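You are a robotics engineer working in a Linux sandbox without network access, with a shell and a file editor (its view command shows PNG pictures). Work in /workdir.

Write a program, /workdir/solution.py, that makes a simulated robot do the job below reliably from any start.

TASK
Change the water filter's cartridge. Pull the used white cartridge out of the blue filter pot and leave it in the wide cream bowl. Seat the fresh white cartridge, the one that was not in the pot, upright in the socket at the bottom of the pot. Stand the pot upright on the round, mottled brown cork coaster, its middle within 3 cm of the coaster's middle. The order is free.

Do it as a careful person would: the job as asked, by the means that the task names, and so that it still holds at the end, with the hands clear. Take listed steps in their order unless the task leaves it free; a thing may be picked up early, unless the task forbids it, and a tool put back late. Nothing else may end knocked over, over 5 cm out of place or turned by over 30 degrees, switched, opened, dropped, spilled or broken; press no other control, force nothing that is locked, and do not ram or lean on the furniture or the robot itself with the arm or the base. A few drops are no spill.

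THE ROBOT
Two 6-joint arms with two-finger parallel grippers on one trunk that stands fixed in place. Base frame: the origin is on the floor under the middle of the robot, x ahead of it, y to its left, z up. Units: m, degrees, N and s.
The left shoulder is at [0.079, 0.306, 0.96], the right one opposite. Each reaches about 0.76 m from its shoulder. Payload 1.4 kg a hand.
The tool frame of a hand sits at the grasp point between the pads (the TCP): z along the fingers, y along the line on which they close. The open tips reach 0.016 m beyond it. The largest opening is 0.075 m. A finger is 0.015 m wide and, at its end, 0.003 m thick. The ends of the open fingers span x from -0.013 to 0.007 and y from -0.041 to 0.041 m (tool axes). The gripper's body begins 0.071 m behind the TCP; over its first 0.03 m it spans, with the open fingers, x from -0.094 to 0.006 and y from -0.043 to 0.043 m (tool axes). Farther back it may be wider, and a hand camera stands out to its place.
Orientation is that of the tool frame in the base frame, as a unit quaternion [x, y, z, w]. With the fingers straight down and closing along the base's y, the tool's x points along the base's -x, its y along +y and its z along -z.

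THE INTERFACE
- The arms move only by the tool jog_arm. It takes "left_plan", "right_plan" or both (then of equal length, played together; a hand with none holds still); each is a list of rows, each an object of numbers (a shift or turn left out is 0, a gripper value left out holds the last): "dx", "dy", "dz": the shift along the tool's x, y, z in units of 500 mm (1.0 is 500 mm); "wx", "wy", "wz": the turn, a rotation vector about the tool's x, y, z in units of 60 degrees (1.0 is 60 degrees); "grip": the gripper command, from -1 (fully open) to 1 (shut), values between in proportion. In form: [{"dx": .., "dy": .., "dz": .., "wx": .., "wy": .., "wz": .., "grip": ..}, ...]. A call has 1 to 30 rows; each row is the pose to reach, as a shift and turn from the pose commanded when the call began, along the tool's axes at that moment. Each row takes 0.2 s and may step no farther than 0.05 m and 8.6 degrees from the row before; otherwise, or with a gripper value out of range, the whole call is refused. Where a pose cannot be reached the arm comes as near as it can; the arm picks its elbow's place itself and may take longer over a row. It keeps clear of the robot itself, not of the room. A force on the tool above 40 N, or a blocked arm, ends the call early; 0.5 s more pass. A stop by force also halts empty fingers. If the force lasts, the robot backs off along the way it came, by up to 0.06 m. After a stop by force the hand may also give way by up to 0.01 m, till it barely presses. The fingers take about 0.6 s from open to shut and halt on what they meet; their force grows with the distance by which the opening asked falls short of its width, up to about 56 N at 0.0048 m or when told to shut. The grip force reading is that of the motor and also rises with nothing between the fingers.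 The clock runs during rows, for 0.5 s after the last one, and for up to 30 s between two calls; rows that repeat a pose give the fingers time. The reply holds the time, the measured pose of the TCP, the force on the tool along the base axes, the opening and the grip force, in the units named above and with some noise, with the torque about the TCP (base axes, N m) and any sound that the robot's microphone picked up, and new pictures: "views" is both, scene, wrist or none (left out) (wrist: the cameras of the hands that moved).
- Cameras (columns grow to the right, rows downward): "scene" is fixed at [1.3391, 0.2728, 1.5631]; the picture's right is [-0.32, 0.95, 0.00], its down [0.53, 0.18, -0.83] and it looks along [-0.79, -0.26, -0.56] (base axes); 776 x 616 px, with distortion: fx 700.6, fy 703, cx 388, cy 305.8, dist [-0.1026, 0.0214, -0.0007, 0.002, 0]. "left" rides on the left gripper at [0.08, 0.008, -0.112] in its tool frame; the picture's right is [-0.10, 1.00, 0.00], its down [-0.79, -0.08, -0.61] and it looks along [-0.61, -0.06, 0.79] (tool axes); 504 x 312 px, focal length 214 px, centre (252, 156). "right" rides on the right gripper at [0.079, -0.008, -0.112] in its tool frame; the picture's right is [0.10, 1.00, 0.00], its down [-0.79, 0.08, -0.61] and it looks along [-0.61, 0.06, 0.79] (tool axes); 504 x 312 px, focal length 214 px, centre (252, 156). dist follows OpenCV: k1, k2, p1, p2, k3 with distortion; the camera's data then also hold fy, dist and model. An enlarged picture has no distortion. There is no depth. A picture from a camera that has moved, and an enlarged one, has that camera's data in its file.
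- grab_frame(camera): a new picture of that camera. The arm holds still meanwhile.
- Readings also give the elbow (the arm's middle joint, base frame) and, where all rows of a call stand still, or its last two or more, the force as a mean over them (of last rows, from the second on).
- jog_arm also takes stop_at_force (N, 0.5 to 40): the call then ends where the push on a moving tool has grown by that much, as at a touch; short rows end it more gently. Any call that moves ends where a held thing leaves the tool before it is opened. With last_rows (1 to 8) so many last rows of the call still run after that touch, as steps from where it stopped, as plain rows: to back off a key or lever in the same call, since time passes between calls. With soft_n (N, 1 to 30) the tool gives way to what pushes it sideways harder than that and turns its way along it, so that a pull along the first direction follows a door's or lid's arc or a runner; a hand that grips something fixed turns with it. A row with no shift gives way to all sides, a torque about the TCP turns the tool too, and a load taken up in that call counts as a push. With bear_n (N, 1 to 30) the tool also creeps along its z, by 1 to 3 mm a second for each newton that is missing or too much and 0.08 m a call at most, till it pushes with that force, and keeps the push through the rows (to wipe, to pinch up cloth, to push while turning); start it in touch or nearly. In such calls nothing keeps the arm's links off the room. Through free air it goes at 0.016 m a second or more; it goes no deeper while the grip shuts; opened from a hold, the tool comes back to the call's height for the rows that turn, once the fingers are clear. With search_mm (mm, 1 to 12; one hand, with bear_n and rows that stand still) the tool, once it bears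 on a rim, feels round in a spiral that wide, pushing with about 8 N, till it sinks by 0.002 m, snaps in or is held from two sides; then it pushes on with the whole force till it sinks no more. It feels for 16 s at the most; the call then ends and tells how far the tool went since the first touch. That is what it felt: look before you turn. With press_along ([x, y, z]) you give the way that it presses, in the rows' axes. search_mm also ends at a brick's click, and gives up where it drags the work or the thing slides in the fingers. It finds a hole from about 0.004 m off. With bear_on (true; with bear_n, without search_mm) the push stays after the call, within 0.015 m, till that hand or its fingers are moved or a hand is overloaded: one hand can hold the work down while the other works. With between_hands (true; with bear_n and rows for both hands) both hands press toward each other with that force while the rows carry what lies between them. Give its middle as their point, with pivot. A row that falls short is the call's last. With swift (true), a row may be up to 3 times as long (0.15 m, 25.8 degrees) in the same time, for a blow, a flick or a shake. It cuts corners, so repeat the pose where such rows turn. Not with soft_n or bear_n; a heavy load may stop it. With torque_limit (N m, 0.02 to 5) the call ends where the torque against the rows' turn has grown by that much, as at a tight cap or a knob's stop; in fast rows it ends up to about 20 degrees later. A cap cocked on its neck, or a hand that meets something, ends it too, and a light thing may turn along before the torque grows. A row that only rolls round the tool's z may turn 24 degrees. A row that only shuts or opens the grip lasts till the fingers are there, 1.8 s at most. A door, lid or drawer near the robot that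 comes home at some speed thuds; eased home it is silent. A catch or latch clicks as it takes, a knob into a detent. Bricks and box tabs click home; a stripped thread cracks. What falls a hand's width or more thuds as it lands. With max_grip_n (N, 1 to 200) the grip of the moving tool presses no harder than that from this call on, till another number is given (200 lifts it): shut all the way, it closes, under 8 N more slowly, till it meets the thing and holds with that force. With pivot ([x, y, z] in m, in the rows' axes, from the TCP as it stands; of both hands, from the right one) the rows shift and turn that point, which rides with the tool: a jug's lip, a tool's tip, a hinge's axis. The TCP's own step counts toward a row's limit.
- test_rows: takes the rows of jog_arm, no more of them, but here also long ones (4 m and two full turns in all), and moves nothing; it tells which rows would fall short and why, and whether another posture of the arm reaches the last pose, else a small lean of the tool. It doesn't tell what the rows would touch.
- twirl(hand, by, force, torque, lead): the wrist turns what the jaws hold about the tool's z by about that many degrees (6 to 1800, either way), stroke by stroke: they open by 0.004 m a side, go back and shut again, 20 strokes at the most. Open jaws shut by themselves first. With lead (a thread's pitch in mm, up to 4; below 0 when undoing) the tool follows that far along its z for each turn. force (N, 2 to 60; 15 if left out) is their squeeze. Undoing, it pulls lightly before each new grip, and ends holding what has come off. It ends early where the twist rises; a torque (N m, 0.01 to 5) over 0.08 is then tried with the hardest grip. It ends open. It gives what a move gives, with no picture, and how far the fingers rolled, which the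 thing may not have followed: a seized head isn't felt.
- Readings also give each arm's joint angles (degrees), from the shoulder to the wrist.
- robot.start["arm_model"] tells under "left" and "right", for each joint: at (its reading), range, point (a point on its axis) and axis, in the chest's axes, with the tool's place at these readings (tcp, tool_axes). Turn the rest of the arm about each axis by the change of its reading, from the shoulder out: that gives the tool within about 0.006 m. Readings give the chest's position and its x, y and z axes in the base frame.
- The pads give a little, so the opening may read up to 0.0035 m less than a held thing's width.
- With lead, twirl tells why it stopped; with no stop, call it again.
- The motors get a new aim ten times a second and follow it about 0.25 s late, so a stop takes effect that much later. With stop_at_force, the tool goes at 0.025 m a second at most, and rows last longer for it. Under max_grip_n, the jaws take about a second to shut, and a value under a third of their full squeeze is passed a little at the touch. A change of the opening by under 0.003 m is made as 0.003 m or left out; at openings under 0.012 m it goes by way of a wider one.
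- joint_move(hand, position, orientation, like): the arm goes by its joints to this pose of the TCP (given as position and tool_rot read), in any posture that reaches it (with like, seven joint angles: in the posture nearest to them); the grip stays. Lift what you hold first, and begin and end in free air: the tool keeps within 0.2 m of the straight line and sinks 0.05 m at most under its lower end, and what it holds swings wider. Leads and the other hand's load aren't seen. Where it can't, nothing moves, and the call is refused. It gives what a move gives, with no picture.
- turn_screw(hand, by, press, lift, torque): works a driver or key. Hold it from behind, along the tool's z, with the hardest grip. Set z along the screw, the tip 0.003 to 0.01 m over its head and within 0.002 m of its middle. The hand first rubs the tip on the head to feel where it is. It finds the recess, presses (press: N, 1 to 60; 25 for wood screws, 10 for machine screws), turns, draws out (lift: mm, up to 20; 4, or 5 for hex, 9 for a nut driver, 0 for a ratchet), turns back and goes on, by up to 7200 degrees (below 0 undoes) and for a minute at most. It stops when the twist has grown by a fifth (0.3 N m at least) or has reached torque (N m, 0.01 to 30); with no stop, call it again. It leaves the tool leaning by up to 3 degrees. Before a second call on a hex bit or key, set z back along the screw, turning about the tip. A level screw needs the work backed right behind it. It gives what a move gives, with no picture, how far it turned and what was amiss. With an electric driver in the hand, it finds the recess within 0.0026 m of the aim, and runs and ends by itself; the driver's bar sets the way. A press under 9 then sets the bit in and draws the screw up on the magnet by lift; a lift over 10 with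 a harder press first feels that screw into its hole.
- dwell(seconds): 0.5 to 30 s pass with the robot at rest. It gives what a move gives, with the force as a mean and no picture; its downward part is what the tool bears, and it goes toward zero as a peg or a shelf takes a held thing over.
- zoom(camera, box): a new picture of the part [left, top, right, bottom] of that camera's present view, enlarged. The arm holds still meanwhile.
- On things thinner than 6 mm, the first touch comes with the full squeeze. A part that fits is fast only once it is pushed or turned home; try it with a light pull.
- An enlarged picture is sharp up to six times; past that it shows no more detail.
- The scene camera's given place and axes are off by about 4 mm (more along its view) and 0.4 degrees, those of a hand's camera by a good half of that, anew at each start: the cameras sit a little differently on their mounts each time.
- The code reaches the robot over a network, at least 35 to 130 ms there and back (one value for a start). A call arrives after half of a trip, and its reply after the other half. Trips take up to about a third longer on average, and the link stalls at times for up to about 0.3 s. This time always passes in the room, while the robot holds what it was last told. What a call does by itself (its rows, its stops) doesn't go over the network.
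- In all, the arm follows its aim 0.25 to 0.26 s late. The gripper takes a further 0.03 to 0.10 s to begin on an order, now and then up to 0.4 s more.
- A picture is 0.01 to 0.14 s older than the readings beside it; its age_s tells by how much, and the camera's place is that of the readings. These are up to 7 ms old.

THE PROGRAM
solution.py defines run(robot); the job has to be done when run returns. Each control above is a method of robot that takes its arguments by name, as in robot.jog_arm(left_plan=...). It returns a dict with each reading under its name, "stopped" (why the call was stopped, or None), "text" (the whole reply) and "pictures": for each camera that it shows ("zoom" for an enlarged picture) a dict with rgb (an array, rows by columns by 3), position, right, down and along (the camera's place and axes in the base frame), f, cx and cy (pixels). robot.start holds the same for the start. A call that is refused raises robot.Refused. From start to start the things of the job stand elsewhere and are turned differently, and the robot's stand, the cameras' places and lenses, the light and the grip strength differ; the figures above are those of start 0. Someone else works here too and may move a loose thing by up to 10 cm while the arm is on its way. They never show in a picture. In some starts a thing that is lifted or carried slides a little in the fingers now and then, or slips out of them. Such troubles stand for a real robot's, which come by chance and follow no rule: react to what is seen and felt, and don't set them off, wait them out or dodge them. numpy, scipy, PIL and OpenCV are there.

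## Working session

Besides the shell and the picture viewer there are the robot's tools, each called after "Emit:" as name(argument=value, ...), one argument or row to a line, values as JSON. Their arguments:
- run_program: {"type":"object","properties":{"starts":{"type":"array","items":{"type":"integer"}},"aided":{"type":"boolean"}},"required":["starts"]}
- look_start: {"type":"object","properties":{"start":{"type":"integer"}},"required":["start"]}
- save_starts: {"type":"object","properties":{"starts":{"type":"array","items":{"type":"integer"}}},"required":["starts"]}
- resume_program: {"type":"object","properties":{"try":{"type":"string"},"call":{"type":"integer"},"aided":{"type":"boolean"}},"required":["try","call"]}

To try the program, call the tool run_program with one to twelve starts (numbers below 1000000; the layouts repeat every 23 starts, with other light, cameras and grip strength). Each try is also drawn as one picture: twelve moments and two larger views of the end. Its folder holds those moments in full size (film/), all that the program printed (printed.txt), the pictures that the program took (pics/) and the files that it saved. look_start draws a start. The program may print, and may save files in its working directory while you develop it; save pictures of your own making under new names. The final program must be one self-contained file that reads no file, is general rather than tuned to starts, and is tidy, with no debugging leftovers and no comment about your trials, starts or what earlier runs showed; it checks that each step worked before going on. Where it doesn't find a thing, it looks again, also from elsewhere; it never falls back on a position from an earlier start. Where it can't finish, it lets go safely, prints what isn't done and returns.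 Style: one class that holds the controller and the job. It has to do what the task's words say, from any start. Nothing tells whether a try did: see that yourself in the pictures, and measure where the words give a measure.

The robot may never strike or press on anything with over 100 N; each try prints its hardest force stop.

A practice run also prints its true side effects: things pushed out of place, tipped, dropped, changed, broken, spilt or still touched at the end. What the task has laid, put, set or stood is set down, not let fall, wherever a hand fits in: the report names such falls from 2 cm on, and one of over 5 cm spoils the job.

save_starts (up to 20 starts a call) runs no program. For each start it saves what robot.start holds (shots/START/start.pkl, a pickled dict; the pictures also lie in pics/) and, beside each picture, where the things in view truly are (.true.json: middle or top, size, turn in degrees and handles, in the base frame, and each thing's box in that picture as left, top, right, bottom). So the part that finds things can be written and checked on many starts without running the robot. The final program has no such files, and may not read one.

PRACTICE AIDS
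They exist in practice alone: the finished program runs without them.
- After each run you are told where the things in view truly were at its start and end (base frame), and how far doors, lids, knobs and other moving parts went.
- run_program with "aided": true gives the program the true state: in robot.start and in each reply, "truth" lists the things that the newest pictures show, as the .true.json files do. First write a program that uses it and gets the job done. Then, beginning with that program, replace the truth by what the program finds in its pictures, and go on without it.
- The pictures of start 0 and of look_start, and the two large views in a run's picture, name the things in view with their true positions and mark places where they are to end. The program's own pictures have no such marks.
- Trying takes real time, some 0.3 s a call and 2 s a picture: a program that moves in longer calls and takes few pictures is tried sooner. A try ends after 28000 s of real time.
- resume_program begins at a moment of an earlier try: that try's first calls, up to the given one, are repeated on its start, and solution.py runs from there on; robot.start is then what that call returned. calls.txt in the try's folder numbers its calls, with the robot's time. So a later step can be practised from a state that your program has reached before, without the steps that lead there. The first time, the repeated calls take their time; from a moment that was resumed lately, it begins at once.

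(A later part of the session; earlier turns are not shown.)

```bash
cd /workdir && cat src/ee_look.py
```

```text
    # ------------------------------------------------------------ looking

    def picture(self, camera, thing=None, margin=0.03):
        """A new view in the base frame, enlarged round a thing if one is given, with the arms masked."""
        if camera == "scene":
            whole = Record(**{**vars(self.scene), "eye": self.scene.eye + self.scene_shift})
        else:
            position, axes = self.pose(camera)
            lens = self.lenses[camera]
            whole = Record(**{**vars(lens), "eye": position + axes @ lens.eye, "axes": lens.axes @ axes.T})
        box = np.zeros(4)
        if thing is not None:
            pixels = project(whole, surface_points(thing))
            border = margin * pixels_per_metre(whole, middle(thing))
            box = np.clip([pixels.min(0) - border, pixels.max(0) + border], 0, whole.size).ravel()
        extent = box[2:] - box[:2]
        if extent.min() > 16 and (extent / whole.size).max() < 0.75:
            view = make_view(self.robot.zoom(camera=camera, box=[int(b) for b in box])["pictures"]["zoom"])
        else:
            view = make_view(self.robot.grab_frame(camera=camera)["pictures"][camera])
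        if camera == "scene":
            view.eye = view.eye + self.scene_shift
            for hand in HANDS:
                mask_balls(view, *arm_balls(self.arms[hand], *self.pose(hand), self.width(hand)))
        else:
            read, frame = self.read_pose(camera)
            view.eye, view.axes = position + axes @ frame.T @ (view.eye - read), view.axes @ frame @ axes.T
            balls = hand_balls(self.arms[camera], self.width(camera))[:19]
            mask_balls(view, position + balls[:, :3] @ axes.T, balls[:, 3])
        return view

    def look_pose(self, hand, name, near):
        """A pose, like the one given, from which the hand's camera looks down on a thing's top."""
        thing, (position, axes) = self.things[name], near
        forward = unit(axes[:, 2] * [1, 1, 0] + 0.1 * heading(azimuth_of(self.arms[hand], position)))
        back, up, dip = grid(np.arange(0.0, 0.19, 0.03), np.arange(0.03, 0.16, 0.02), np.arange(-40, 21, 10))
        poses = (position - np.outer(back, forward) + np.outer(up, UP),
                 turn(np.outer(np.radians(dip), np.cross(forward, UP))) @ axes)
        lens = self.lenses[hand]
        points = surface_points(thing)
        top = points[points[:, 2] > points[:, 2].max() - 0.07]
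        framed = in_picture(lens, project(lens, (top - poses[0][:, None]) @ poses[1]), 12).mean(1)
        sight = poses[0] + poses[1] @ lens.eye - [*middle(thing)[:2], points[:, 2].max()]
        elevation = np.degrees(np.arcsin(unit(sight)[:, 2]))
        costs = (self.pose_cost(hand, poses, self.others(), self.width(hand) + 0.02, self.load(hand))
                 + 3 * (back + up) + np.abs(dip) / 80 + 4 * (1 - framed) + np.maximum(22 - elevation, 0) / 10)
        costs += [self.hiding_cost(hand, pose, name) for pose in zip(*poses)]
        k = np.argmin(costs + self.variety(len(costs)))
        if costs[k] >= UNFIT:
            raise RuntimeError(f"the {hand} hand cannot get a look")
        return poses[0][k], poses[1][k]

    def sight(self, hand, name, span, lean=3.0):
        """Measure a resting thing with a hand's camera, and by it how the hand droops. Returns the view."""
        guess = self.things[name]
        view = self.picture(hand, guess, span + 0.01)
        seen = fit(view, guess, self.in_view(name), span, (span, span, 0.008), lean if upright(guess) else 10.0)
        position, _ = self.pose(hand)
        fix = turn_onto(seen.axis, rested(seen, guess).axis)
        thing = body(seen.shape, position + fix @ (seen.foot - position), fix @ seen.axis)
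        drop = thing.foot[2] - guess.foot[2]
        if seen.support < 0.5 or seen.count < 45 or angle_between(seen.axis, thing.axis) > 10 or abs(drop) > 0.03:
            if guess.shape is CARTRIDGE:
                self.lose(name)
            raise RuntimeError(f"{TITLES[name]} is not where it was seen")
        droop = self.droop[hand]
        droop.twist = droop.twist + rotvec(fix) @ stance(azimuth_of(self.arms[hand], position))
        droop.drop += drop
        view.eye, view.axes = position + fix @ (view.eye - position) - drop * UP, view.axes @ fix.T
        self.place(name, rested(thing, guess))
        return view

    def sight_content(self, view, name):
        """Measure a cartridge that is in the pot."""
        span, lean = (0.008, 2.0) if self.seated(name) else (0.02, 15.0)
        seen = fit(view, self.things[name], self.in_view(name), span, (span / 2,) * 3, lean)
        if seen.support < 0.6 or seen.count < 25:
            self.lose(name)
            raise RuntimeError(f"{TITLES[name]} is not in the pot as expected")
        self.place(name, seen)

    def sight_load(self, hand):
        """Measure how a held cartridge sits in the fingers."""
        guess = self.carried()
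        if guess.shape is CARTRIDGE:
            seen = fit(self.picture(hand, guess, 0.02), guess, self.in_view(self.held.name), 0.012, (0.008,) * 3, 8.0)
            if seen.support > 0.55 and seen.count > 45:
                self.held.load = in_tool_frame(seen, *self.pose(hand))

    def align_scene(self, name):
        """Shift the scene camera's frame so that it sees a thing where a hand's camera has just seen it."""
        thing = self.things[name]
        seen = fit(self.picture("scene", thing, 0.04), thing, self.in_view(name), 0.03, (0.02, 0.02, 0.001), 0.5)
        if seen.support > 0.5 and seen.count > 70:
            offset = (thing.foot - seen.foot) * [1, 1, 0]
            self.scene_shift += offset
            for other in self.others(name):
                other.foot += offset

    def confirm(self, camera, name, guess, view=None):
        """Fit a resting thing closely in a view, or else in a new, enlarged picture."""
        in_pot = self.holds("pot", guess)
        exact = camera == "scene" and not in_pot
        lean = 15.0 if in_pot or not upright(guess) else 1.0 if exact else 3.0
        view, span = (view, 0.0) if view else (self.picture(camera, guess, 0.027), 0.012)
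        if guess.shape is CARTRIDGE and not in_pot:
            view = masked(view, self.in_view(name))
        seen = fit(view, guess, self.in_view(name), span, (0.02, 0.02, 0.001 if exact else 0.006), lean)
        share = seen.count / len(outline(view, seen, count=96, whole=True)[0])
        return Record(thing=seen if in_pot else rested(seen, guess), support=seen.support, share=share,
                      score=seen.support * min(1.0, share / (0.3 if in_pot else 0.65)))

    def searches(self, camera, view, name):
        """Lists of poses in which a thing may be in a view: standing on the counter or, a cartridge, anywhere."""
        shape, last = SHAPES[name], self.last_pose(name)
        known = [thing for thing in self.in_view(name, "used", "fresh") if thing.shape is not BOWL]
        image = against_counter(view, known) if known and shape is not POT else None
        colours = None if image is None else partial(colours_on_counter, image)
        clear = masked(view, self.in_view(name, *self.contents(name)))
        area = middle(last)[:2, None] + np.array([-0.35, 0.35] if shape is CARTRIDGE else [-0.2, 0.2]) if last else WORK_AREA
        yield search(clear, [body(shape, COUNTER_Z * UP)], area, colours)
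        if shape is not CARTRIDGE:
            return
        if "pot" in self.things and set(self.contents("pot")) <= {name}:
            pot = self.things["pot"]
            models = [leaning((pot.foot[2] + 0.068) * UP, azimuth, lean) for lean in range(0, 57, 14)
                      for azimuth in np.linspace(0, 360, lean // 3 + 1, endpoint=False)]
            opening = masked(view, [], pot.foot + circle(POT.inner[1][-1] - 0.003, POT.height, 24))
            found = search(opening, models, pot.foot[:2, None] + [-0.05, 0.05], partial(white_knob, image))
            yield [guess for guess in found if cylindrical(pot, surface_points(guess))[0].max() < POT.radius]
        before = self.scene if camera == "scene" and last else None
        azimuths = range(0, 360, 15)
        if "bowl" in self.things:
            floor = self.things["bowl"].foot + BOWL.inner[0][0] * UP
            models = [body(shape, floor[2] * UP), *(lying(np.zeros(3), azimuth, floor[2]) for azimuth in azimuths)]
            found = search(clear, models, floor[:2, None] + [-0.1, 0.1], None, before)
            yield [guess for guess in found if self.holds("bowl", guess)]
        yield search(clear, [lying(np.zeros(3), azimuth) for azimuth in azimuths], area, colours, before)

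    def candidates(self, camera, name):
        """The poses that a camera's whole view makes likely for a thing, and that leave room for the others."""
        view = self.picture(camera)
        for guesses in self.searches(camera, view, name):
            if SHAPES[name] is CARTRIDGE:
                guesses = [guess for guess in guesses if all(
                    gap(other, middle(guess), hollow=middle(guess)[2] > COUNTER_Z + 0.06) > 0.012
                    for other in self.others(name, "coaster", "bowl"))]
            fits = sorted((self.confirm(camera, name, guess, view) for guess in guesses), key=lambda seen: -seen.score)
            yield from (seen.thing for seen in fits[:3] if seen.score > 0.45)

    def locate(self, name, camera="scene"):
        """Find a thing where it was, unless that place is hidden, or else anywhere in a camera's view."""
        enough = 0.5 if name == "pot" else 0.65
        plain = 0.8 if SHAPES[name] is CARTRIDGE else enough
        best = Record(score=0.0)
        if name in self.things:
            best = self.confirm(camera, name, self.things[name])
            if best.share < 0.15 or (best.share < 0.55 and best.support > enough):
                return True
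        if best.score < plain:
            for guess in self.candidates(camera, name):
                best = max(best, self.confirm(camera, name, guess), key=lambda seen: seen.score)
                if best.score > plain:
                    break
        if best.score >= enough:
            self.place(name, best.thing)
        return best.score >= enough

    def has_moved(self, name):
        """Look whether a thing is now somewhere else."""
        before = self.things[name].foot
        return self.locate(name) and flat_distance(before, self.things[name].foot) > 0.012

    def survey(self):
        """Bring what is known up to date with the scene camera. Returns the names of the things not found."""
        for name in ("pot", "bowl", "coaster", "fresh", "used"):
            if name == "used" and not self.last_pose(name):
                if "pot" in self.things:
                    self.place(name, body(CARTRIDGE, self.things["pot"].foot + SOCKET_FLOOR * UP))
            elif not (name in self.contents("pot") or (self.held and self.held.name == name)
                      or (name == "coaster" and self.on_coaster())):
                if not self.locate(name):
                    self.lose(name)
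                elif upright(self.things[name]):
                    self.ground += list((self.things[name].foot + circle(SHAPES[name].outer[1][0], 0.0))[:, :2])
        return [name for name in SHAPES if name not in self.things]

    def scan(self, name):
        """Look for a thing with the hands' cameras, from several sides."""
        for hand in HANDS:
            arm = self.arms[hand]
            for azimuth in -np.sign(arm.base[1]) * np.array([35.0, 0.0]):
                if name not in self.things:
                    position = arm.base * [1, 1, 0] + 0.3 * heading(azimuth) + 1.14 * UP
                    self.travel(hand, (position, tool_axes(azimuth, 22.0)))
                    self.locate(name, hand)
            self.park(hand)

    def look_around(self):
        """Take the hands out of the way and find all things, looking again from elsewhere for missing ones."""
        if not self.things:
            self.survey()
        for elsewhere in (False, True):
            for hand in HANDS:
                self.park(hand, elsewhere)
            missing = self.survey()
            if not missing:
                return
        for name in missing:
            if name != "used" or name in self.astray:
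                self.scan(name)
        if "used" not in self.things and "used" not in self.astray:
            self.survey()
```

```bash
cd /workdir && cat src/f_plan.py
```

```text
    # ------------------------------------------------------------ planning

    def cartridge_grips(self, hand, thing, height):
        """Tool poses that take a cartridge at a height above its foot, and how much they are disliked.

        Where the arm is too short, the grasp point stays back and the fingers' ends do the work.
        """
        if upright(thing):
            swing, tilt, askew = grid(np.arange(-45, 46, 15), np.r_[0:70:5, 70:91:2.5], np.arange(-36, 37, 12))
            height += np.interp(tilt, [70, 80], [0.0, 0.004])[:, None]
        else:
            swing, tilt, askew = grid(np.arange(-90, 91, 15), np.arange(0, 81, 5), [0, -15, 15, 180])
        azimuth = azimuth_of(self.arms[hand], middle(thing)) + swing
        along = thing.axis @ tool_axes(azimuth, tilt)
        axes = tool_axes(azimuth, tilt, np.degrees(np.arctan(along[:, 1] / (along[:, 0] + 1e-9))) + askew)
        position = np.broadcast_to(thing.foot + height * thing.axis, (len(axes), 3))
        slack = solve_joints(self.arms[hand], *self.with_droop(hand, position, axes, -1))[1]
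        short = np.clip(1.2 * (0.002 - slack), 0, 0.03)
        cost = np.abs(swing) / 150 + np.abs(tilt - 45) / 150 + np.abs(askew) % 180 / 24 + (short / 0.008) ** 2
        from_the_foot = (np.mean(height) > WAIST + 0.01) & (along[:, 2] > 0.15)
        return *backed((position, axes), short[:, None]), cost + UNFIT * from_the_foot

    def rim_grips(self, hand, thing):
        """Tool poses that take the pot by its rim, with the fingers along the wall, and how much they are disliked."""
        swing, tilt, side = grid(np.arange(-45, 46, 15), np.arange(25, 76, 5), [-1, 1])
        azimuth = azimuth_of(self.arms[hand], thing.foot) + swing + 7 * side
        depth = np.interp(tilt, [45, 75], [0.013, 0.004])
        position = (thing.foot + np.outer(POT.height - depth, UP) + 0.066 * side[:, None] * heading(azimuth + 90)
                    + np.interp(tilt, [45, 75], [0.0, 0.010])[:, None] * heading(azimuth))
        cost = np.abs(swing) / 150 + np.abs(tilt - 45) / 150 + (np.maximum(tilt - 45, 0) / 25) ** 2
        return position, tool_axes(azimuth, tilt), cost

    def plan_pick(self, name, purpose, hands=HANDS, like=None):
        """The hand and grip with which a thing is best taken; purpose(hand, name, load) plans what follows.

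        With like, an earlier plan, only small changes to that are weighed.
        """
        thing, things = self.things[name], self.others(name, "coaster")
        mark = "pot" if self.holds("pot", thing) else name
        heights = [like.height] if like else [None] if name == "pot" else [KNOB] if upright(thing) else [KNOB, WAIST]
        best = Record(cost=UNFIT)
        for hand, height in itertools.product(hands, heights):
            positions, axes, costs = self.cartridge_grips(hand, thing, height) if height else self.rim_grips(hand, thing)
            if like:
                change = np.linalg.norm(rotvec(axes @ like.pose[1].T), axis=1) / 0.35
                costs += change + UNFIT * ((change > 1) | (np.linalg.norm(positions - like.pose[0], axis=1) > 0.05))
            else:
                costs += self.variety(len(costs))
            opening = FULL_OPENING if height == WAIST else GRIP_OPENING
            for back, weight in ((0.0, 1.0), (STANDOFF, 0.5)):
                positions, axes, costs = (part[costs < min(best.cost, UNFIT / 2)] for part in (positions, axes, costs))
                if len(costs):
                    costs += weight * self.pose_cost(hand, backed((positions, axes), back), things, opening, hollow=True)
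            onward = {}
            for k in np.argsort(costs):
                if costs[k] >= best.cost:
                    break
                pose = positions[k], axes[k]
                load = as_gripped(thing, *pose)
                key = (*np.round(load.axis * 15), np.round(load.foot[1] * 20))
                if key not in onward:
                    onward[key] = purpose(hand, name, load).cost
                    if self.seated(name):
                        onward[key] += self.plan_socket(hand, name, load).cost
                cost = costs[k] + onward[key]
                if cost < best.cost:
                    cost += self.hiding_cost(hand, backed(pose, STANDOFF), mark)
                if cost < best.cost:
                    best = Record(cost=cost, hand=hand, pose=pose, height=height, opening=opening)
        return best

    def best_release(self, hand, name, load, feet, frames, cost):
        """Of the given places and stances for a load, the one where the hand best comes, lets go and leaves."""
        position, axes = tool_for(load, feet, frames)
        things, opening = self.others(name, "coaster"), opening_for(load)
        cost = cost + self.pose_cost(hand, (position, axes), things, opening)
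        cost += self.reach_cost(hand, (position + 0.025 * UP, axes)) / 2
        ok = cost < UNFIT
        if ok.any():
            cost[ok] += self.pose_cost(hand, backed((position[ok], axes[ok]), STANDOFF), things, opening) / 2
        k = np.argmin(cost)
        return Record(cost=cost[k], foot=feet[k], frame=frames[k])

    def plan_put(self, hand, name, load, target):
        """The best way to stand or lay a load as a target is."""
        if not upright(target):
            frames = stance(foot_azimuth(target), LYING, np.arange(0, 360, 15))
            return self.best_release(hand, name, load, np.tile(target.foot, (len(frames), 1)), frames, 0.0)
        swing, lean = grid(np.arange(-45, 46, 15), [0] if load.shape is POT else np.arange(-15, 16, 5))
        feet = target.foot + np.outer(load.shape.outer[1][0] * np.abs(np.sin(np.radians(lean))), UP)
        frames = stance(azimuth_of(self.arms[hand], target.foot) + swing, lean)
        return self.best_release(hand, name, load, feet, frames, np.abs(swing) / 150 + (lean / 14) ** 2)

    def putting(self, target):
        return lambda hand, name, load: self.plan_put(hand, name, load, target)

    def pot_target(self):
        return body(POT, self.things["coaster"].foot + COASTER.height * UP)

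    def plan_coaster(self, hand, name, load):
        return self.plan_put(hand, name, load, self.pot_target())

    def plan_socket(self, hand, name, load):
        """The best way to lower a cartridge upright into the pot."""
        foot = self.things["pot"].foot
        swing = np.arange(-45, 46, 15)
        azimuth = azimuth_of(self.arms[hand], foot) + swing
        frames = stance(azimuth)
        cost = np.abs(swing) / 150 + self.reach_cost(hand, tool_for(load, foot + 0.085 * UP, frames))
        cost += self.pose_cost(hand, tool_for(load, foot + SOCKET_FLOOR * UP, frames),
                               self.others("used", "fresh", "coaster"), opening_for(load), hollow=True)
        leans = np.arange(0, 21, 5)
        entry = np.array([self.reach_cost(hand, tool_for(load, foot + OVER_POT * UP, stance(azimuth, lean))) + lean / 25
                          for lean in leans])
        k = np.argmin(cost + entry.min(0))
        return Record(cost=cost[k] + entry[:, k].min(), frame=frames[k],
                      entry=stance(azimuth[k], leans[np.argmin(entry[:, k])]))

    def plan_bowl(self, hand, name, load):
        """The best way to set a cartridge down in the bowl, so that it falls or tips as little as can be."""
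        bowl = self.things["bowl"]
        toward = azimuth_of(self.arms[hand], bowl.foot)
        angles = np.hstack([grid([-20, 0, 20], [-12, 0, 6, 12, 18, 24, 32, 50, 70], [0]),
                            grid(np.arange(0, 360, 45), [LYING], np.arange(0, 360, 30))])
        ahead, aside, k = grid(np.arange(-0.09, 0.01, 0.015), [-0.04, 0.0, 0.04], np.arange(angles.shape[1]))
        swing, lean, spin = angles[:, k]
        frames = stance(toward + swing, lean, spin)
        feet = bowl.foot + np.outer(ahead, heading(toward)) + np.outer(aside, heading(toward + 90))
        feet -= (lean == LYING)[:, None] * frames[:, :, 2] * CARTRIDGE.height / 2
        points = feet[:, None] + surface_points(body(CARTRIDGE, np.zeros(3))) @ np.swapaxes(frames, 1, 2)
        radius, height = cylindrical(bowl, points)
        feet += np.outer((np.interp(radius, BOWL.inner[1][1:], BOWL.inner[0][1:]) - height).max(1), UP)
        fall = feet[:, 2] + frames[:, 2, 2] * CARTRIDGE.height / 2 - CARTRIDGE.radius - bowl.foot[2] - BOWL.inner[0][0]
        off_centre = np.hypot(ahead, aside)
        stays = (np.abs(lean) < 20) & (off_centre < 0.07)
        cost = (off_centre / 0.1) ** 2 + np.where(stays, (lean / 20) ** 2 + np.abs(swing) / 150, 0.6 + fall / 0.02)
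        return self.best_release(hand, name, load, feet, frames, cost)

    def cost_with(self, name, thing, plan):
        """The cost of a plan if a thing were elsewhere."""
        actual = self.things
        self.things = {key: body(other.shape, other.foot, other.axis) for key, other in actual.items()}
        self.place(name, thing)
        cost = plan().cost
        self.things = actual
        return cost

    def free_spots(self, name):
        """Points with room for a thing on the part of the counter that things have stood on, handiest first."""
        x, y = grid(np.arange(0.25, 0.9, 0.04), np.arange(-0.7, 0.7, 0.04))
        spots = np.stack([x, y, 0 * x + COUNTER_Z], -1)
        hull = cv2.convexHull(np.array(self.ground, np.float32))
        depth = np.array([cv2.pointPolygonTest(hull, tuple(spot[:2]), True) for spot in spots])
        room = np.min([np.linalg.norm((spots - middle(thing))[:, :2], axis=1) - thing.shape.radius
                       for thing in self.others(name)], axis=0) - SHAPES[name].radius
        good = (depth > SHAPES[name].outer[1][0]) & (room > 0.03)
        far = np.min([np.linalg.norm((spots - arm.base)[:, :2], axis=1) for arm in self.arms.values()], axis=0)
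        return spots[good][np.argsort((far - np.minimum(room, 0.1))[good])]

    def plan_relay(self, name, purpose, bound):
        """Where to stand or lay a thing in order to take it anew, if that costs less than bound; else None."""
        thing, spots = self.things[name], self.free_spots(name)
        options = [(0.4, body(thing.shape, spot), purpose) for spot in spots[:24]
                   if not upright(thing) or flat_distance(spot, thing.foot) > 0.03]
        if not upright(thing):
            options += [(1.6, lying(spot, azimuth), self.putting(body(CARTRIDGE, spot)))
                        for spot in spots[:12:4] for azimuth in range(0, 360, 45)]
        best = None
        for cost, target, onward in options:
            if cost < bound:
                cost += self.cost_with(name, target, lambda: self.plan_pick(name, onward))
            if cost < bound:
                cost += self.plan_pick(name, self.putting(target)).cost
            if cost < bound:
                bound, best = cost, target
        return best
```

```bash
cd /workdir && cat src/g_job.py; cat debug.py build.sh lg.sh
```

```text
    # ------------------------------------------------------------ handling

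    def choose_grip(self, name, purpose, hands=HANDS, like=None):
        plan = self.plan_pick(name, purpose, hands, like)
        if plan.cost >= UNFIT:
            raise RuntimeError(f"{TITLES[name]} is out of reach")
        return plan

    def approach(self, name, purpose):
        """Bring open fingers round a thing, measuring it with the hand's camera on the way. Returns the grip."""
        mark = "pot" if name in self.contents("pot") else name
        plan = self.choose_grip(name, purpose)
        hand = plan.hand
        self.set_opening(hand, plan.opening)
        self.travel(hand, self.look_pose(hand, mark, plan.pose))
        view = self.sight(hand, mark, 0.04)
        if mark != name:
            self.sight_content(view, name)
        if mark == "pot" and not self.scene_shift.any():
            self.align_scene(mark)
        plan = self.choose_grip(name, purpose, [hand])
        self.set_opening(hand, plan.opening)
        self.travel(hand, backed(plan.pose, 0.06 if name == "pot" else STANDOFF), 0.02)
        self.sight(hand, mark, 0.015, 1.0)
        plan = self.choose_grip(name, purpose, [hand], plan)
        self.line(hand, backed(plan.pose, 0.018), 0.01, 0.005)
        self.line(hand, plan.pose, 0.006, 0.003, 5)
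        if mark != "pot" and self.beyond_fingers(name, plan) > 0.004:
            self.sight(hand, mark, 0.02, 1.0)
            plan = self.choose_grip(name, purpose, [hand], plan)
            self.line(hand, plan.pose, 0.006, 0.003, 5)
            if self.beyond_fingers(name, plan) > 0.014:
                raise RuntimeError(f"{TITLES[name]} is just out of reach")
        return plan

    def beyond_fingers(self, name, plan):
        """How far ahead of the grasp point the place is where a cartridge is to be taken."""
        thing = in_tool_frame(self.things[name], *self.pose(plan.hand))
        return thing.foot[2] + plan.height * thing.axis[2]

    def pick(self, name, purpose):
        """Take hold of a thing and lift it. Returns the hand."""
        plan = self.approach(name, purpose)
        hand = plan.hand
        load = as_gripped(self.things[name], *self.pose(hand))
        self.set_opening(hand, 0.0)
        width = self.width(hand)
        least, most = {None: (0.002, 0.018), KNOB: (0.009, 0.024), WAIST: (0.035, 0.06)}[plan.height]
        if not least < width < most:
            self.back_off(hand, plan.opening)
            raise RuntimeError(f"the fingers shut to {width:.3f} m, not on {TITLES[name]}")
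        self.held = Record(hand=hand, name=name, load=load, width=width)
        self.lift(hand)
        return hand

    def lift(self, hand):
        """Raise the load off the counter, or out of the pot, and see how it hangs."""
        position, axes = self.pose(hand)
        if not self.holds("pot", self.carried()):
            inward = -heading(azimuth_of(self.arms[hand], position))
            ways = position + CARRY * UP + np.outer([0.0, 0.01, 0.02], inward)
            k = np.argmin(self.reach_cost(hand, (ways, np.array([axes] * 3))) + [0, 0.1, 0.2])
            self.line(hand, (ways[k], axes), 0.008, 0.008)
        elif upright(self.carried()):
            plan, foot = self.plan_socket(hand, self.held.name, self.held.load), self.last_pose("pot").foot
            self.shift(hand, 0.035 * UP, 0.008)
            self.line(hand, tool_for(self.held.load, foot + 0.085 * UP, plan.frame), within=0.008)
            self.line(hand, tool_for(self.held.load, foot + OVER_POT * UP, plan.entry), within=0.008)
        else:
            rise = self.last_pose("pot").foot[2] + OVER_POT - surface_points(self.carried())[:, 2].min()
            self.line(hand, (position + rise * UP, axes), 0.01, 0.008)
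        self.sight_load(hand)

    def lower(self, hand, goal, start=0.015, within=0.005, beyond=0.02):
        """Lower the load from start above a pose till it rests. Returns how far above the pose that is."""
        self.line(hand, (goal[0] + start * UP, goal[1]), 0.008, within, 5)
        heights = []
        for _ in range(25 + int(start / 0.005)):
            position, axes = self.pose(hand)
            heights.append(position[2] - goal[0][2])
            pressing = self.aims[hand][0][2] < self.read_pose(hand)[0][2] - 0.002
            if heights[-1] < -beyond or (pressing and len(heights) > 2 and heights[-3] - heights[-1] < 0.003):
                break
            self.follow(hand, straight((position, axes), (np.r_[goal[0][:2], position[2] - 0.005], goal[1])), 0.005)
        return heights[-1]

    def back_off(self, hand, opening):
        """Open the fingers and draw them back along themselves."""
        self.set_opening(hand, opening)
        self.shift(hand, -0.055 * self.pose(hand)[1][:, 2])

    def release(self, hand, level):
        """Let go of the load where it rests, on a surface at a level."""
        self.follow(hand, straight(self.pose(hand), self.pose(hand)), 0.005, relax=True)
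        held, thing, self.held = self.held, self.carried(), None
        self.place(held.name, body(thing.shape, [*thing.foot[:2], level]) if upright(thing) or thing.shape is POT
                   else lying(middle(thing), foot_azimuth(thing), level))
        self.back_off(hand, opening_for(held.load))

    def put(self, hand, purpose, mark=None):
        """Carry the load to where purpose plans it and set it down; mark names the thing that this depends on."""
        name = self.held.name
        for _ in range(3):
            plan = purpose(hand, name, self.held.load)
            if plan.cost >= UNFIT:
                raise RuntimeError(f"{TITLES[name]} cannot be put there as it is held")
            self.travel(hand, tool_for(self.held.load, plan.foot + CARRY * UP, plan.frame), 0.02)
            if not (mark and self.has_moved(mark)):
                break
        self.sight_load(hand)
        goal = tool_for(self.held.load, plan.foot, plan.frame)
        level = surface_points(moved(self.held.load, *goal))[:, 2].min()
        if self.lower(hand, goal) > 0.018:
            raise RuntimeError(f"something is in the way of {TITLES[name]}")
        self.release(hand, level)

    def relay(self, name, purpose, bearable=1.4):
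        """Put a thing at a handier spot if it is awkward to take it straight to its end. Returns whether."""
        direct = self.plan_pick(name, purpose).cost
        target = self.plan_relay(name, purpose, direct) if direct > bearable else None
        if target:
            self.put(self.pick(name, self.putting(target)), self.putting(target))
        return target is not None

    def insert(self, hand):
        """Lower the held cartridge into the socket; where it meets the socket's rim, try again close beside."""
        def above(height, frame, offset=(0.0, 0.0, 0.0)):
            return tool_for(self.held.load, self.things["pot"].foot + height * UP + frame @ offset, frame)

        plan = self.plan_socket(hand, self.held.name, self.held.load)
        if plan.cost >= UNFIT:
            raise RuntimeError("the socket is out of reach")
        self.travel(hand, above(OVER_POT, plan.entry), 0.02)
        self.sight_load(hand)
        for height, span, lean in ((0.085, 0.015, 2.0), (0.06, 0.008, 0.4)):
            self.line(hand, above(height, plan.frame), 0.01, 0.004)
            self.sight(hand, "pot", span, lean)
        for offset in [np.zeros(3), *(0.004 * heading([0, 180, 60, 240, 120, 300])), *circle(0.008, 0.0, 8)]:
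            goal = above(SOCKET_FLOOR, plan.frame, offset)
            if self.lower(hand, goal, SOCKET_TOP - SOCKET_FLOOR + 0.01, 0.002, 0.01) < 0.008:
                return
            self.shift(hand, 0.015 * UP, 0.008)
        raise RuntimeError("the cartridge does not go into the socket")

    def recover(self):
        """After a trouble: put down what is held, and draw the hands back from what they touch."""
        if self.held:
            hand, name = self.held.hand, self.held.name
            self.lift(hand)
            self.survey()
            spots = self.free_spots(name)[:12]
            targets = [self.things[name], *(body(SHAPES[name], spot) for spot in spots)]
            if not upright(self.carried()) and name != "pot":
                targets += [lying(spot, azimuth) for spot in spots[::3] for azimuth in range(0, 360, 45)]
            purposes = [self.putting(target) for target in targets]
            self.put(hand, min(purposes, key=lambda purpose: purpose(hand, name, self.held.load).cost))
        for hand in HANDS:
            pose, width = self.pose(hand), self.width(hand)
            if pose[0][2] > COUNTER_Z and self.clearance(hand, pose, self.others(), width) < 0.01:
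                if width > 0.002:
                    self.back_off(hand, max(GRIP_OPENING, min(width + 0.005, FULL_OPENING)))
                else:
                    self.shift(hand, 0.04 * UP)

    def let_go(self):
        """Set down what is still held right where it is, and take the hands away."""
        if self.held:
            hand, (position, axes) = self.held.hand, self.pose(self.held.hand)
            height = surface_points(self.carried())[:, 2].min() - COUNTER_Z
            self.lower(hand, (position - height * UP, axes), height)
            self.release(hand, COUNTER_Z)
        for hand in HANDS:
            self.park(hand)

    # ------------------------------------------------------------ the job

    def move_pot(self):
        if not self.relay("pot", self.plan_coaster):
            self.put(self.pick("pot", self.plan_coaster), self.plan_coaster, "coaster")

    def discard_used(self):
        if not self.relay("used", self.plan_bowl, UNFIT / 4):
            self.put(self.pick("used", self.plan_bowl), self.plan_bowl, "bowl")

    def seat_fresh(self):
        if self.relay("fresh", self.plan_socket):
            return
        hand = self.pick("fresh", self.plan_socket)
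        frame = self.plan_socket(hand, "fresh", self.held.load).frame
        near = tool_for(self.held.load, self.things["pot"].foot + 0.09 * UP, frame)
        self.travel(hand, self.look_pose(hand, "pot", near), 0.025)
        self.sight(hand, "pot", 0.04)
        self.sight_load(hand)
        self.insert(hand)
        near = self.pose(hand)
        self.release(hand, self.things["pot"].foot[2] + SOCKET_FLOOR)
        self.travel(hand, self.look_pose(hand, "pot", near))
        self.sight_content(self.sight(hand, "pot", 0.015), "fresh")

    def undone(self):
        """The parts of the job that are not done, each with its step and the things that it needs."""
        parts = [(self.on_coaster(), self.move_pot, {"pot", "coaster"}, "the pot is not on the coaster"),
                 ("used" in self.contents("bowl"), self.discard_used, {"used", "bowl", "pot"},
                  "the used cartridge is not in the bowl"),
                 (self.seated("fresh"), self.seat_fresh, {"fresh", "pot", "used"},
                  "the fresh cartridge is not in the socket")]
        return [Record(step=step, needs=needs, words=words) for done, step, needs, words in parts if not done]

    def next_step(self):
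        """The step that is due, or None when there is none that can be taken."""
        steps = [part.step for part in self.undone() if part.needs <= set(self.things)]
        if "used" in self.contents("pot"):
            steps = [step for step in steps if step != self.seat_fresh]
            if steps == [self.move_pot, self.discard_used]:
                later = self.cost_with("pot", self.pot_target(), lambda: self.plan_pick("used", self.plan_bowl))
                if self.plan_pick("used", self.plan_bowl).cost + 1 < later:
                    steps.reverse()
        return min(steps, key=lambda step: self.troubles[step] // 4, default=None)

    def run(self):
        """Look, take the step that is due and look again, till the job is done or nothing more can be."""
        for _ in range(24):
            step = None
            try:
                self.recover()
                self.look_around()
                step = self.next_step()
                if step is None:
                    break
                step()
            except (RuntimeError, self.robot.Refused) as trouble:
                print(f"Trouble: {trouble}.")
                self.troubles[step] += 1
        try:
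            self.let_go()
        except (RuntimeError, self.robot.Refused) as trouble:
            print(f"Trouble: {trouble}.")
        for name in SHAPES.keys() - self.things.keys():
            print(f"Not found: {TITLES[name]}.")
        print("\n".join(f"Not done: {part.words}." for part in self.undone()) or "The job is done.")


def run(robot):
    CartridgeChange(robot).run()


# ================= development wrapper (not part of the final program)
import time as _time, traceback as _tb, pickle as _pickle
_file = open('log.txt', 'w')
_state = Record(truth={}, n=0, me=None, depth=0)
np.set_printoptions(precision=4, suppress=True, linewidth=200)


def _note_truth(reply):
    for t in reply.get("truth") or []:
        if isinstance(t, dict) and "centre" in t:
            if "drawer" not in t["name"]:
                key = t["name"] + "'" * sum(u["name"] == t["name"] for u in reply["truth"][:reply["truth"].index(t)])
                _state.truth[key] = t


class _Robot:
    def __init__(self, robot):
        self._r = robot
        self.start = robot.start
        self.Refused = robot.Refused
        self.calls = 0
        _note_truth(robot.start)

    def __getattr__(self, name):
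        f = getattr(self._r, name)
        def call(**k):
            self.calls += 1
            r = f(**k)
            _note_truth(r)
            _calls.append((name, k, {a: b for a, b in r.items() if a not in ("pictures", "text")}))
            if name in ("jog_arm", "dwell"):
                hs = [h for h in HANDS if h + "_plan" in k] or list(HANDS)
                extra = [x for x in r if "reach" in x or "sound" in x or "heard" in x]
                for h in hs:
                    _log(f"#{self.calls} {name} {h} n={len(k.get(h + '_plan', []))} t={r.get('t')} p={r[h + '_position']} F={r[h + '_contact_force']} w={r[h + '_width']} g={r[h + '_grip_force']}",
                         r["stopped"] or "", *[f"{x}: {r[x]}" for x in extra])
            return r
        return call


def _log(*a):
    _file.write("  " * _state.depth + " ".join(str(x) for x in a) + "\n"); _file.flush()


def _fmt(a):
    if isinstance(a, Record) and hasattr(a, "foot") and hasattr(a, "axis"):
        return f"<{a.foot} {a.axis}>"
    if isinstance(a, Record) and hasattr(a, "rgb"):
        return "view"
    if isinstance(a, Record):
        return "{" + ", ".join(f"{k}={_fmt(v)}" for k, v in vars(a).items()) + "}"
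    if isinstance(a, tuple) and len(a) == 2 and getattr(a[1], "shape", None) == (3, 3):
        return f"({a[0]} z={a[1][:, 2]})"
    if callable(a):
        return getattr(a, "__name__", "f")
    if isinstance(a, float):
        return f"{a:.4f}"
    return str(a)


_fit = fit
def fit(view, guess, others=(), *a, **k):
    seen = _fit(view, guess, others, *a, **k)
    if a and a[0] == 0:
        return seen
    _state.n += 1
    name = [n for n, s in SHAPES.items() if s is guess.shape][0]
    _log(f"fit[{_state.n}] {name} d={(seen.foot - guess.foot) * 1000} lean={angle_between(seen.axis, guess.axis):.1f} sup={seen.support:.2f} n={seen.count}")
    im = np.ascontiguousarray(view.rgb[:, :, ::-1].astype(np.uint8))
    for t, col in ((guess, (0, 255, 255)), (seen, (0, 0, 255))):
        P = outline(view, t, others, 64)[0]
        for u in project(view, P):
            cv2.circle(im, tuple(int(x) for x in u * 16), 16, col, -1, cv2.LINE_AA, 4)
    cv2.putText(im, f"{_state.n} {name} {seen.support:.2f} {seen.count}", (5, 20), 0, 0.6, (0, 255, 0), 2)
    cv2.imwrite(f"fit_{_state.n:03d}.jpg", im)
    if DUMP:
        _pickle.dump((Record(**{**vars(view), "slopes": {}, "rgb": view.rgb.astype(np.uint8), "mask": view.mask.astype(np.uint8)}), name, vars(guess), [vars(o) for o in others], a, k), open(f"fit_{_state.n:03d}.pkl", "wb"))
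    return seen


def _wrap(name):
    f = getattr(CartridgeChange, name)
    def g(self, *a, **k):
        _state.me = self
        _log(f"> {name}", *map(_fmt, a))
        _state.depth += 1
        t0 = _time.process_time()
        try:
            r = f(self, *a, **k)
        except Exception as e:
            _state.depth -= 1
            _log(f"! {name}: {e!r}")
            raise
        _state.depth -= 1
        more = ""
        if name == "sight":
            d = self.droop[a[0]]
            more = f"drop={d.drop * 1000:.1f} twist={np.degrees(d.twist)} thing={_fmt(self.things[a[1]])}"
        if name in ("sight_load", "pick") and self.held:
            l = self.held.load
            more = f"load={_fmt(l)} knob={(l.foot + KNOB * l.axis) * 1000} world={_fmt(moved(l, *self.pose(self.held.hand)))}"
        if r is not None or more:
            _log(f"< {name}", _fmt(r), more, f"cpu={_time.process_time() - t0:.1f}")
        if name in ("survey",):
            for n, t in self.things.items():
                _log("   known", n, _fmt(t))
        if name in ("survey", "sight", "sight_load") and _state.truth:
            for n, t in _state.truth.items():
                if name == "survey" or t != _seen.get(n):
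                    _log("   truth", n, t["centre"], t.get("foot_top_z"), {k: v for k, v in t.items() if k in ("lean", "tilt", "up", "axis")})
                _seen[n] = t
        return r
    setattr(CartridgeChange, name, g)


_seen = {}
_calls = []
DUMP = True
for _n in _LOGGED:
    if hasattr(CartridgeChange, _n):
        _wrap(_n)


def run(robot):
    try:
        CartridgeChange(_Robot(robot)).run()
    except Exception:
        print(_tb.format_exc()[-600:]); _log(_tb.format_exc())
    _pickle.dump(({a: b for a, b in robot.start.items() if a != "text"}, _calls), open("calls.pkl", "wb"))
#!/bin/bash
# build.sh [final]
cd /workdir
if [ "$1" = final ]; then cat src/*.py > solution.py; else
{ cat src/*.py; echo; echo "_LOGGED = '''survey park travel sight sight_load sight_content align_scene locate approach choose_grip pick lower release put lift relay move_pot discard_used seat_fresh plan_relay recover scan insert has_moved let_go'''.split()"; cat debug.py; [ -n "$1" ] && cat "$1"; } > solution.py; fi
python3 -m py_compile solution.py && wc -l solution.py
#!/bin/bash
# lg.sh run pattern before after
grep -v "^ *truth\|known\|> locate\|< locate\|> park\|> sight\|> relay\|< relay" runs/$1/log.txt | sed 's/^ *//; s/jog_arm //; s/cpu=.*//; s/  */ /g' | grep -m${5:-1} -B$3 -A$4 -- "$2" | cut -c1-200
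```

```bash
cd /workdir && cat runs/013_start15/printed.txt | head -8; ./lg.sh 013_start15 "just out of reach" 40 3 1
```

```text
Trouble: the fresh cartridge is just out of reach.
Trouble: the fresh cartridge is just out of reach.
Trouble: the fresh cartridge is just out of reach.
Trouble: the fresh cartridge is just out of reach.
Trouble: the fresh cartridge is just out of reach.
Trouble: the fresh cartridge is just out of reach.
Trouble: the fresh cartridge is just out of reach.
Trouble: the fresh cartridge is just out of reach.
fit[22] pot d=[-2.617 -4.5323 0.0483] lean=0.7 sup=0.95 n=222
fit[23] bowl d=[ 0.4587 -0.1286 -0.8178] lean=0.3 sup=0.88 n=95
fit[24] used d=[-0.0002 0.0007 -0.2933] lean=0.6 sup=0.95 n=197
fit[25] used d=[-4.6883 -8.3486 -0.2861] lean=1.0 sup=0.89 n=189
< survey [] 
> seat_fresh
> plan_relay fresh plan_socket 100.0000
< plan_relay <[ 0.53 -0.1 0.914] [0. 0. 1.]> 
> pick fresh <lambda>
> approach fresh <lambda>
> choose_grip fresh <lambda>
< choose_grip {cost=4.1001, hand=right, pose=([ 0.8057 -0.1435 1.0002] z=[ 0.8904 0.4531 -0.0436]), height=0.0820, opening=0.0400} 
> travel right ([ 0.6434 -0.2213 1.1102] z=[ 0.7501 0.3858 -0.5372])
#91 right n=16 t=119.9 p=[0.6428, -0.224, 1.1087] F=[1.1, -0.2, 3.4] w=0.04 g=0.1 
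#92 right n=2 t=121.1 p=[0.6433, -0.2194, 1.0901] F=[4.8, 1.1, 3.4] w=0.04 g=0.1 
#93 right n=2 t=122.0 p=[0.644, -0.2185, 1.0924] F=[-5.9, -1.3, -2.1] w=0.04 g=0.0 
fit[26] used d=[ 1.9464 -1.3834 -2.3202] lean=1.3 sup=0.84 n=182
< sight view drop=-10.5 twist=[-0.7052 -4.6387 0. ] thing=<[ 0.8159 -0.1395 0.914 ] [0. 0. 1.]> 
> choose_grip fresh <lambda> ['right']
< choose_grip {cost=6.2086, hand=right, pose=([ 0.8073 -0.1439 1. ] z=[0.8911 0.4538 0. ]), height=0.0820, opening=0.0400} 
> travel right ([ 0.7717 -0.162 1. ] z=[0.8911 0.4538 0. ]) 0.0200
#95 right n=12 t=125.2 p=[0.7694, -0.1635, 0.9924] F=[-6.2, -1.4, 0.7] w=0.04 g=0.1 
fit[27] used d=[ 6.9522 -1.8962 -5.9548] lean=0.9 sup=0.92 n=119
< sight view drop=-17.3 twist=[-0.5688 -3.7898 0. ] thing=<[ 0.8214 -0.1415 0.914 ] [0. 0. 1.]> 
> choose_grip fresh <lambda> ['right'] {cost=6.2086, hand=right, pose=([ 0.8073 -0.1439 1. ] z=[0.8911 0.4538 0. ]), height=0.0820, opening=0.0400}
< choose_grip {cost=7.2584, hand=right, pose=([ 0.81 -0.1472 1. ] z=[0.8929 0.4504 0. ]), height=0.0820, opening=0.0400} 
#97 right n=6 t=127.1 p=[0.7951, -0.1554, 0.985] F=[-7.5, -1.6, 1.8] w=0.04 g=0.0 
#98 right n=6 t=128.8 p=[0.8111, -0.1467, 0.9612] F=[13.1, 1.7, -1.7] w=0.04 g=0.0 
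#99 right n=7 t=130.8 p=[0.8108, -0.147, 0.9918] F=[3.4, 0.5, 0.0] w=0.04 g=0.0 
#100 right n=3 t=131.9 p=[0.8089, -0.1468, 0.9888] F=[-6.2, -1.6, -0.9] w=0.04 g=0.0 
#101 right n=3 t=133.1 p=[0.8108, -0.1463, 0.9824] F=[7.3, 1.8, 0.4] w=0.04 g=0.0 
fit[28] used d=[ 3.8821 -1.8504 -10.2978] lean=1.1 sup=0.95 n=115
< sight view drop=-27.3 twist=[-0.4654 -4.9335 0. ] thing=<[ 0.8271 -0.1428 0.914 ] [0. 0. 1.]> 
> choose_grip fresh <lambda> ['right'] {cost=7.2584, hand=right, pose=([ 0.81 -0.1472 1. ] z=[0.8929 0.4504 0. ]), height=0.0820, opening=0.0400}
< choose_grip {cost=10.5567, hand=right, pose=([ 0.8097 -0.1515 1. ] z=[0.8942 0.4476 0. ]), height=0.0820, opening=0.0400} 
#103 right n=3 t=134.3 p=[0.8093, -0.1492, 0.9901] F=[-14.1, -2.4, 0.3] w=0.04 g=0.1 
#104 right n=6 t=136.1 p=[0.8114, -0.1492, 0.9786] F=[7.7, 2.2, 4.1] w=0.04 g=0.1 
#105 right n=3 t=137.2 p=[0.8093, -0.1498, 0.9849] F=[-14.7, -2.3, 2.3] w=0.04 g=0.2 
#106 right n=6 t=138.9 p=[0.811, -0.1503, 0.9781] F=[9.0, 3.3, 5.1] w=0.04 g=0.1 
#107 right n=2 t=139.9 p=[0.8098, -0.1504, 0.9788] F=[-9.9, -0.5, 3.2] w=0.04 g=0.0 
! approach: RuntimeError('the fresh cartridge is just out of reach')
! pick: RuntimeError('the fresh cartridge is just out of reach')
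! relay: RuntimeError('the fresh cartridge is just out of reach')
! seat_fresh: RuntimeError('the fresh cartridge is just out of reach')
```

```bash
cd /workdir && cat runs/013_start4/printed.txt | head -8; ./lg.sh 013_start4 "in the way" 45 3 1
```

```text
Trouble: something is in the way of the pot.
Trouble: something is in the way of the pot.
Trouble: the pot slipped out of the fingers.
Trouble: the fresh cartridge is not where it was seen.
The job is done.
> pick pot plan_coaster
> approach pot plan_coaster
> choose_grip pot plan_coaster
< choose_grip {cost=0.3142, hand=right, pose=([ 0.6664 -0.1163 1.028 ] z=[ 0.7881 0.2236 -0.5736]), height=None, opening=0.0400} 
#17 right n=3 t=17.0 p=[0.3054, -0.4151, 1.1347] F=[1.6, 0.6, 2.7] w=0.04 g=0.1 
> travel right ([ 0.5799 -0.141 1.138 ] z=[ 0.7881 0.2236 -0.5736])
#18 right n=16 t=20.9 p=[0.5789, -0.145, 1.1458] F=[-8.2, -2.6, -8.0] w=0.04 g=0.0 
fit[9] pot d=[-2.1546 6.0306 -1.7731] lean=3.5 sup=0.86 n=161
< sight view drop=0.6 twist=[-3.3502 0.1154 0. ] thing=<[ 0.6503 -0.0595 0.914 ] [0. 0. 1.]> 
> align_scene pot
fit[10] pot d=[-4.9653 5.5528 2.1843] lean=0.9 sup=0.82 n=220
> choose_grip pot plan_coaster ['right']
< choose_grip {cost=0.3267, hand=right, pose=([ 0.6067 -0.0099 1.028 ] z=[ 0.5875 0.5708 -0.5736]), height=None, opening=0.0400} 
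> travel right ([ 0.5715 -0.0441 1.0624] z=[ 0.5875 0.5708 -0.5736]) 0.0200
#21 right n=10 t=24.0 p=[0.5716, -0.0476, 1.0699] F=[1.6, 0.6, 2.6] w=0.04 g=0.0 
fit[11] pot d=[-4.364 -3.7638 1.3786] lean=1.4 sup=0.63 n=177
< sight view drop=3.7 twist=[-3.4628 -1.3123 0. ] thing=<[ 0.6495 -0.0619 0.914 ] [0. 0. 1.]> 
> choose_grip pot plan_coaster ['right'] {cost=0.3267, hand=right, pose=([ 0.6067 -0.0099 1.028 ] z=[ 0.5875 0.5708 -0.5736]), height=None, opening=0.0400}
< choose_grip {cost=0.4239, hand=right, pose=([ 0.606 -0.0121 1.028 ] z=[ 0.5892 0.5691 -0.5736]), height=None, opening=0.0400} 
#23 right n=8 t=26.3 p=[0.5953, -0.021, 1.0399] F=[-13.7, -5.8, -5.0] w=0.04 g=0.0 
#24 right n=6 t=28.1 p=[0.6055, -0.0128, 1.033] F=[-5.6, -3.5, -2.9] w=0.04 g=0.0 
< approach {cost=0.4239, hand=right, pose=([ 0.606 -0.0121 1.028 ] z=[ 0.5892 0.5691 -0.5736]), height=None, opening=0.0400} 
#25 right n=3 t=29.7 p=[0.6046, -0.0115, 1.0325] F=[-5.4, -2.7, 0.0] w=0.0086 g=56.7 
> lift right
#26 right n=8 t=31.9 p=[0.591, -0.0186, 1.0358] F=[8.0, 4.0, 0.8] w=0.0086 g=56.8 
#27 right n=7 t=33.9 p=[0.581, -0.0225, 1.0525] F=[-2.2, -2.1, -4.9] w=0.0053 g=56.4 
#28 right n=3 t=35.1 p=[0.582, -0.0224, 1.0592] F=[3.9, 1.5, -0.5] w=0.0048 g=56.5 
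< sight_load None load=<[ 0.0963 -0.0657 0.0638] [-0.8207 -0.0014 -0.5714]> knob=[ 28.9578 -65.8095 16.9317] world=<[ 0.6223 -0.0728 0.9394] [0.0303 0.01 0.9995]> 
< pick right load=<[ 0.0963 -0.0657 0.0638] [-0.8207 -0.0014 -0.5714]> knob=[ 28.9578 -65.8095 16.9317] world=<[ 0.6223 -0.0728 0.9394] [0.0303 0.01 0.9995]> 
> put right plan_coaster coaster
> travel right ([0.3796 0.1233 1.0633] z=[ 0.5724 0.5881 -0.5714]) 0.0200
#29 right n=16 t=38.9 p=[0.3828, 0.1213, 1.063] F=[4.6, 4.1, -0.3] w=0.0046 g=56.4 
> has_moved coaster
fit[12] coaster d=[ 0.1358 -0.0838 0.001 ] lean=0.0 sup=0.66 n=44
< has_moved False 
< sight_load None load=<[ 0.0963 -0.0657 0.0638] [-0.8207 -0.0014 -0.5714]> knob=[ 28.9578 -65.8095 16.9317] world=<[0.4312 0.0698 0.9469] [-0.0209 0.0384 0.999 ]> 
> lower right ([0.3796 0.1233 1.0353] z=[ 0.5724 0.5881 -0.5714])
#31 right n=3 t=40.3 p=[0.3807, 0.1203, 1.0623] F=[3.8, 3.5, 0.0] w=0.0046 g=57.5 
#32 right n=3 t=41.5 p=[0.3814, 0.1236, 1.0606] F=[3.2, 3.8, 1.9] w=0.0046 g=57.2 
#33 right n=2 t=42.5 p=[0.3802, 0.1238, 1.06] F=[-0.3, -0.6, -1.4] w=0.0044 g=57.1 
#34 right n=2 t=43.5 p=[0.3804, 0.124, 1.0593] F=[-2.3, -3.6, -4.2] w=0.0046 g=57.4 
#35 right n=2 t=44.5 p=[0.3808, 0.1238, 1.0588] F=[-3.9, -4.6, -3.6] w=0.0046 g=57.1 
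#36 right n=3 t=45.7 p=[0.3802, 0.1248, 1.0585] F=[-2.6, -3.9, -2.1] w=0.0046 g=56.9 
#37 right n=3 t=46.9 p=[0.3799, 0.1256, 1.0586] F=[0.0, -0.3, 1.1] w=0.0046 g=57.5 
< lower 0.0196 
! put: RuntimeError('something is in the way of the pot')
! move_pot: RuntimeError('something is in the way of the pot')
> recover
> lift right
```

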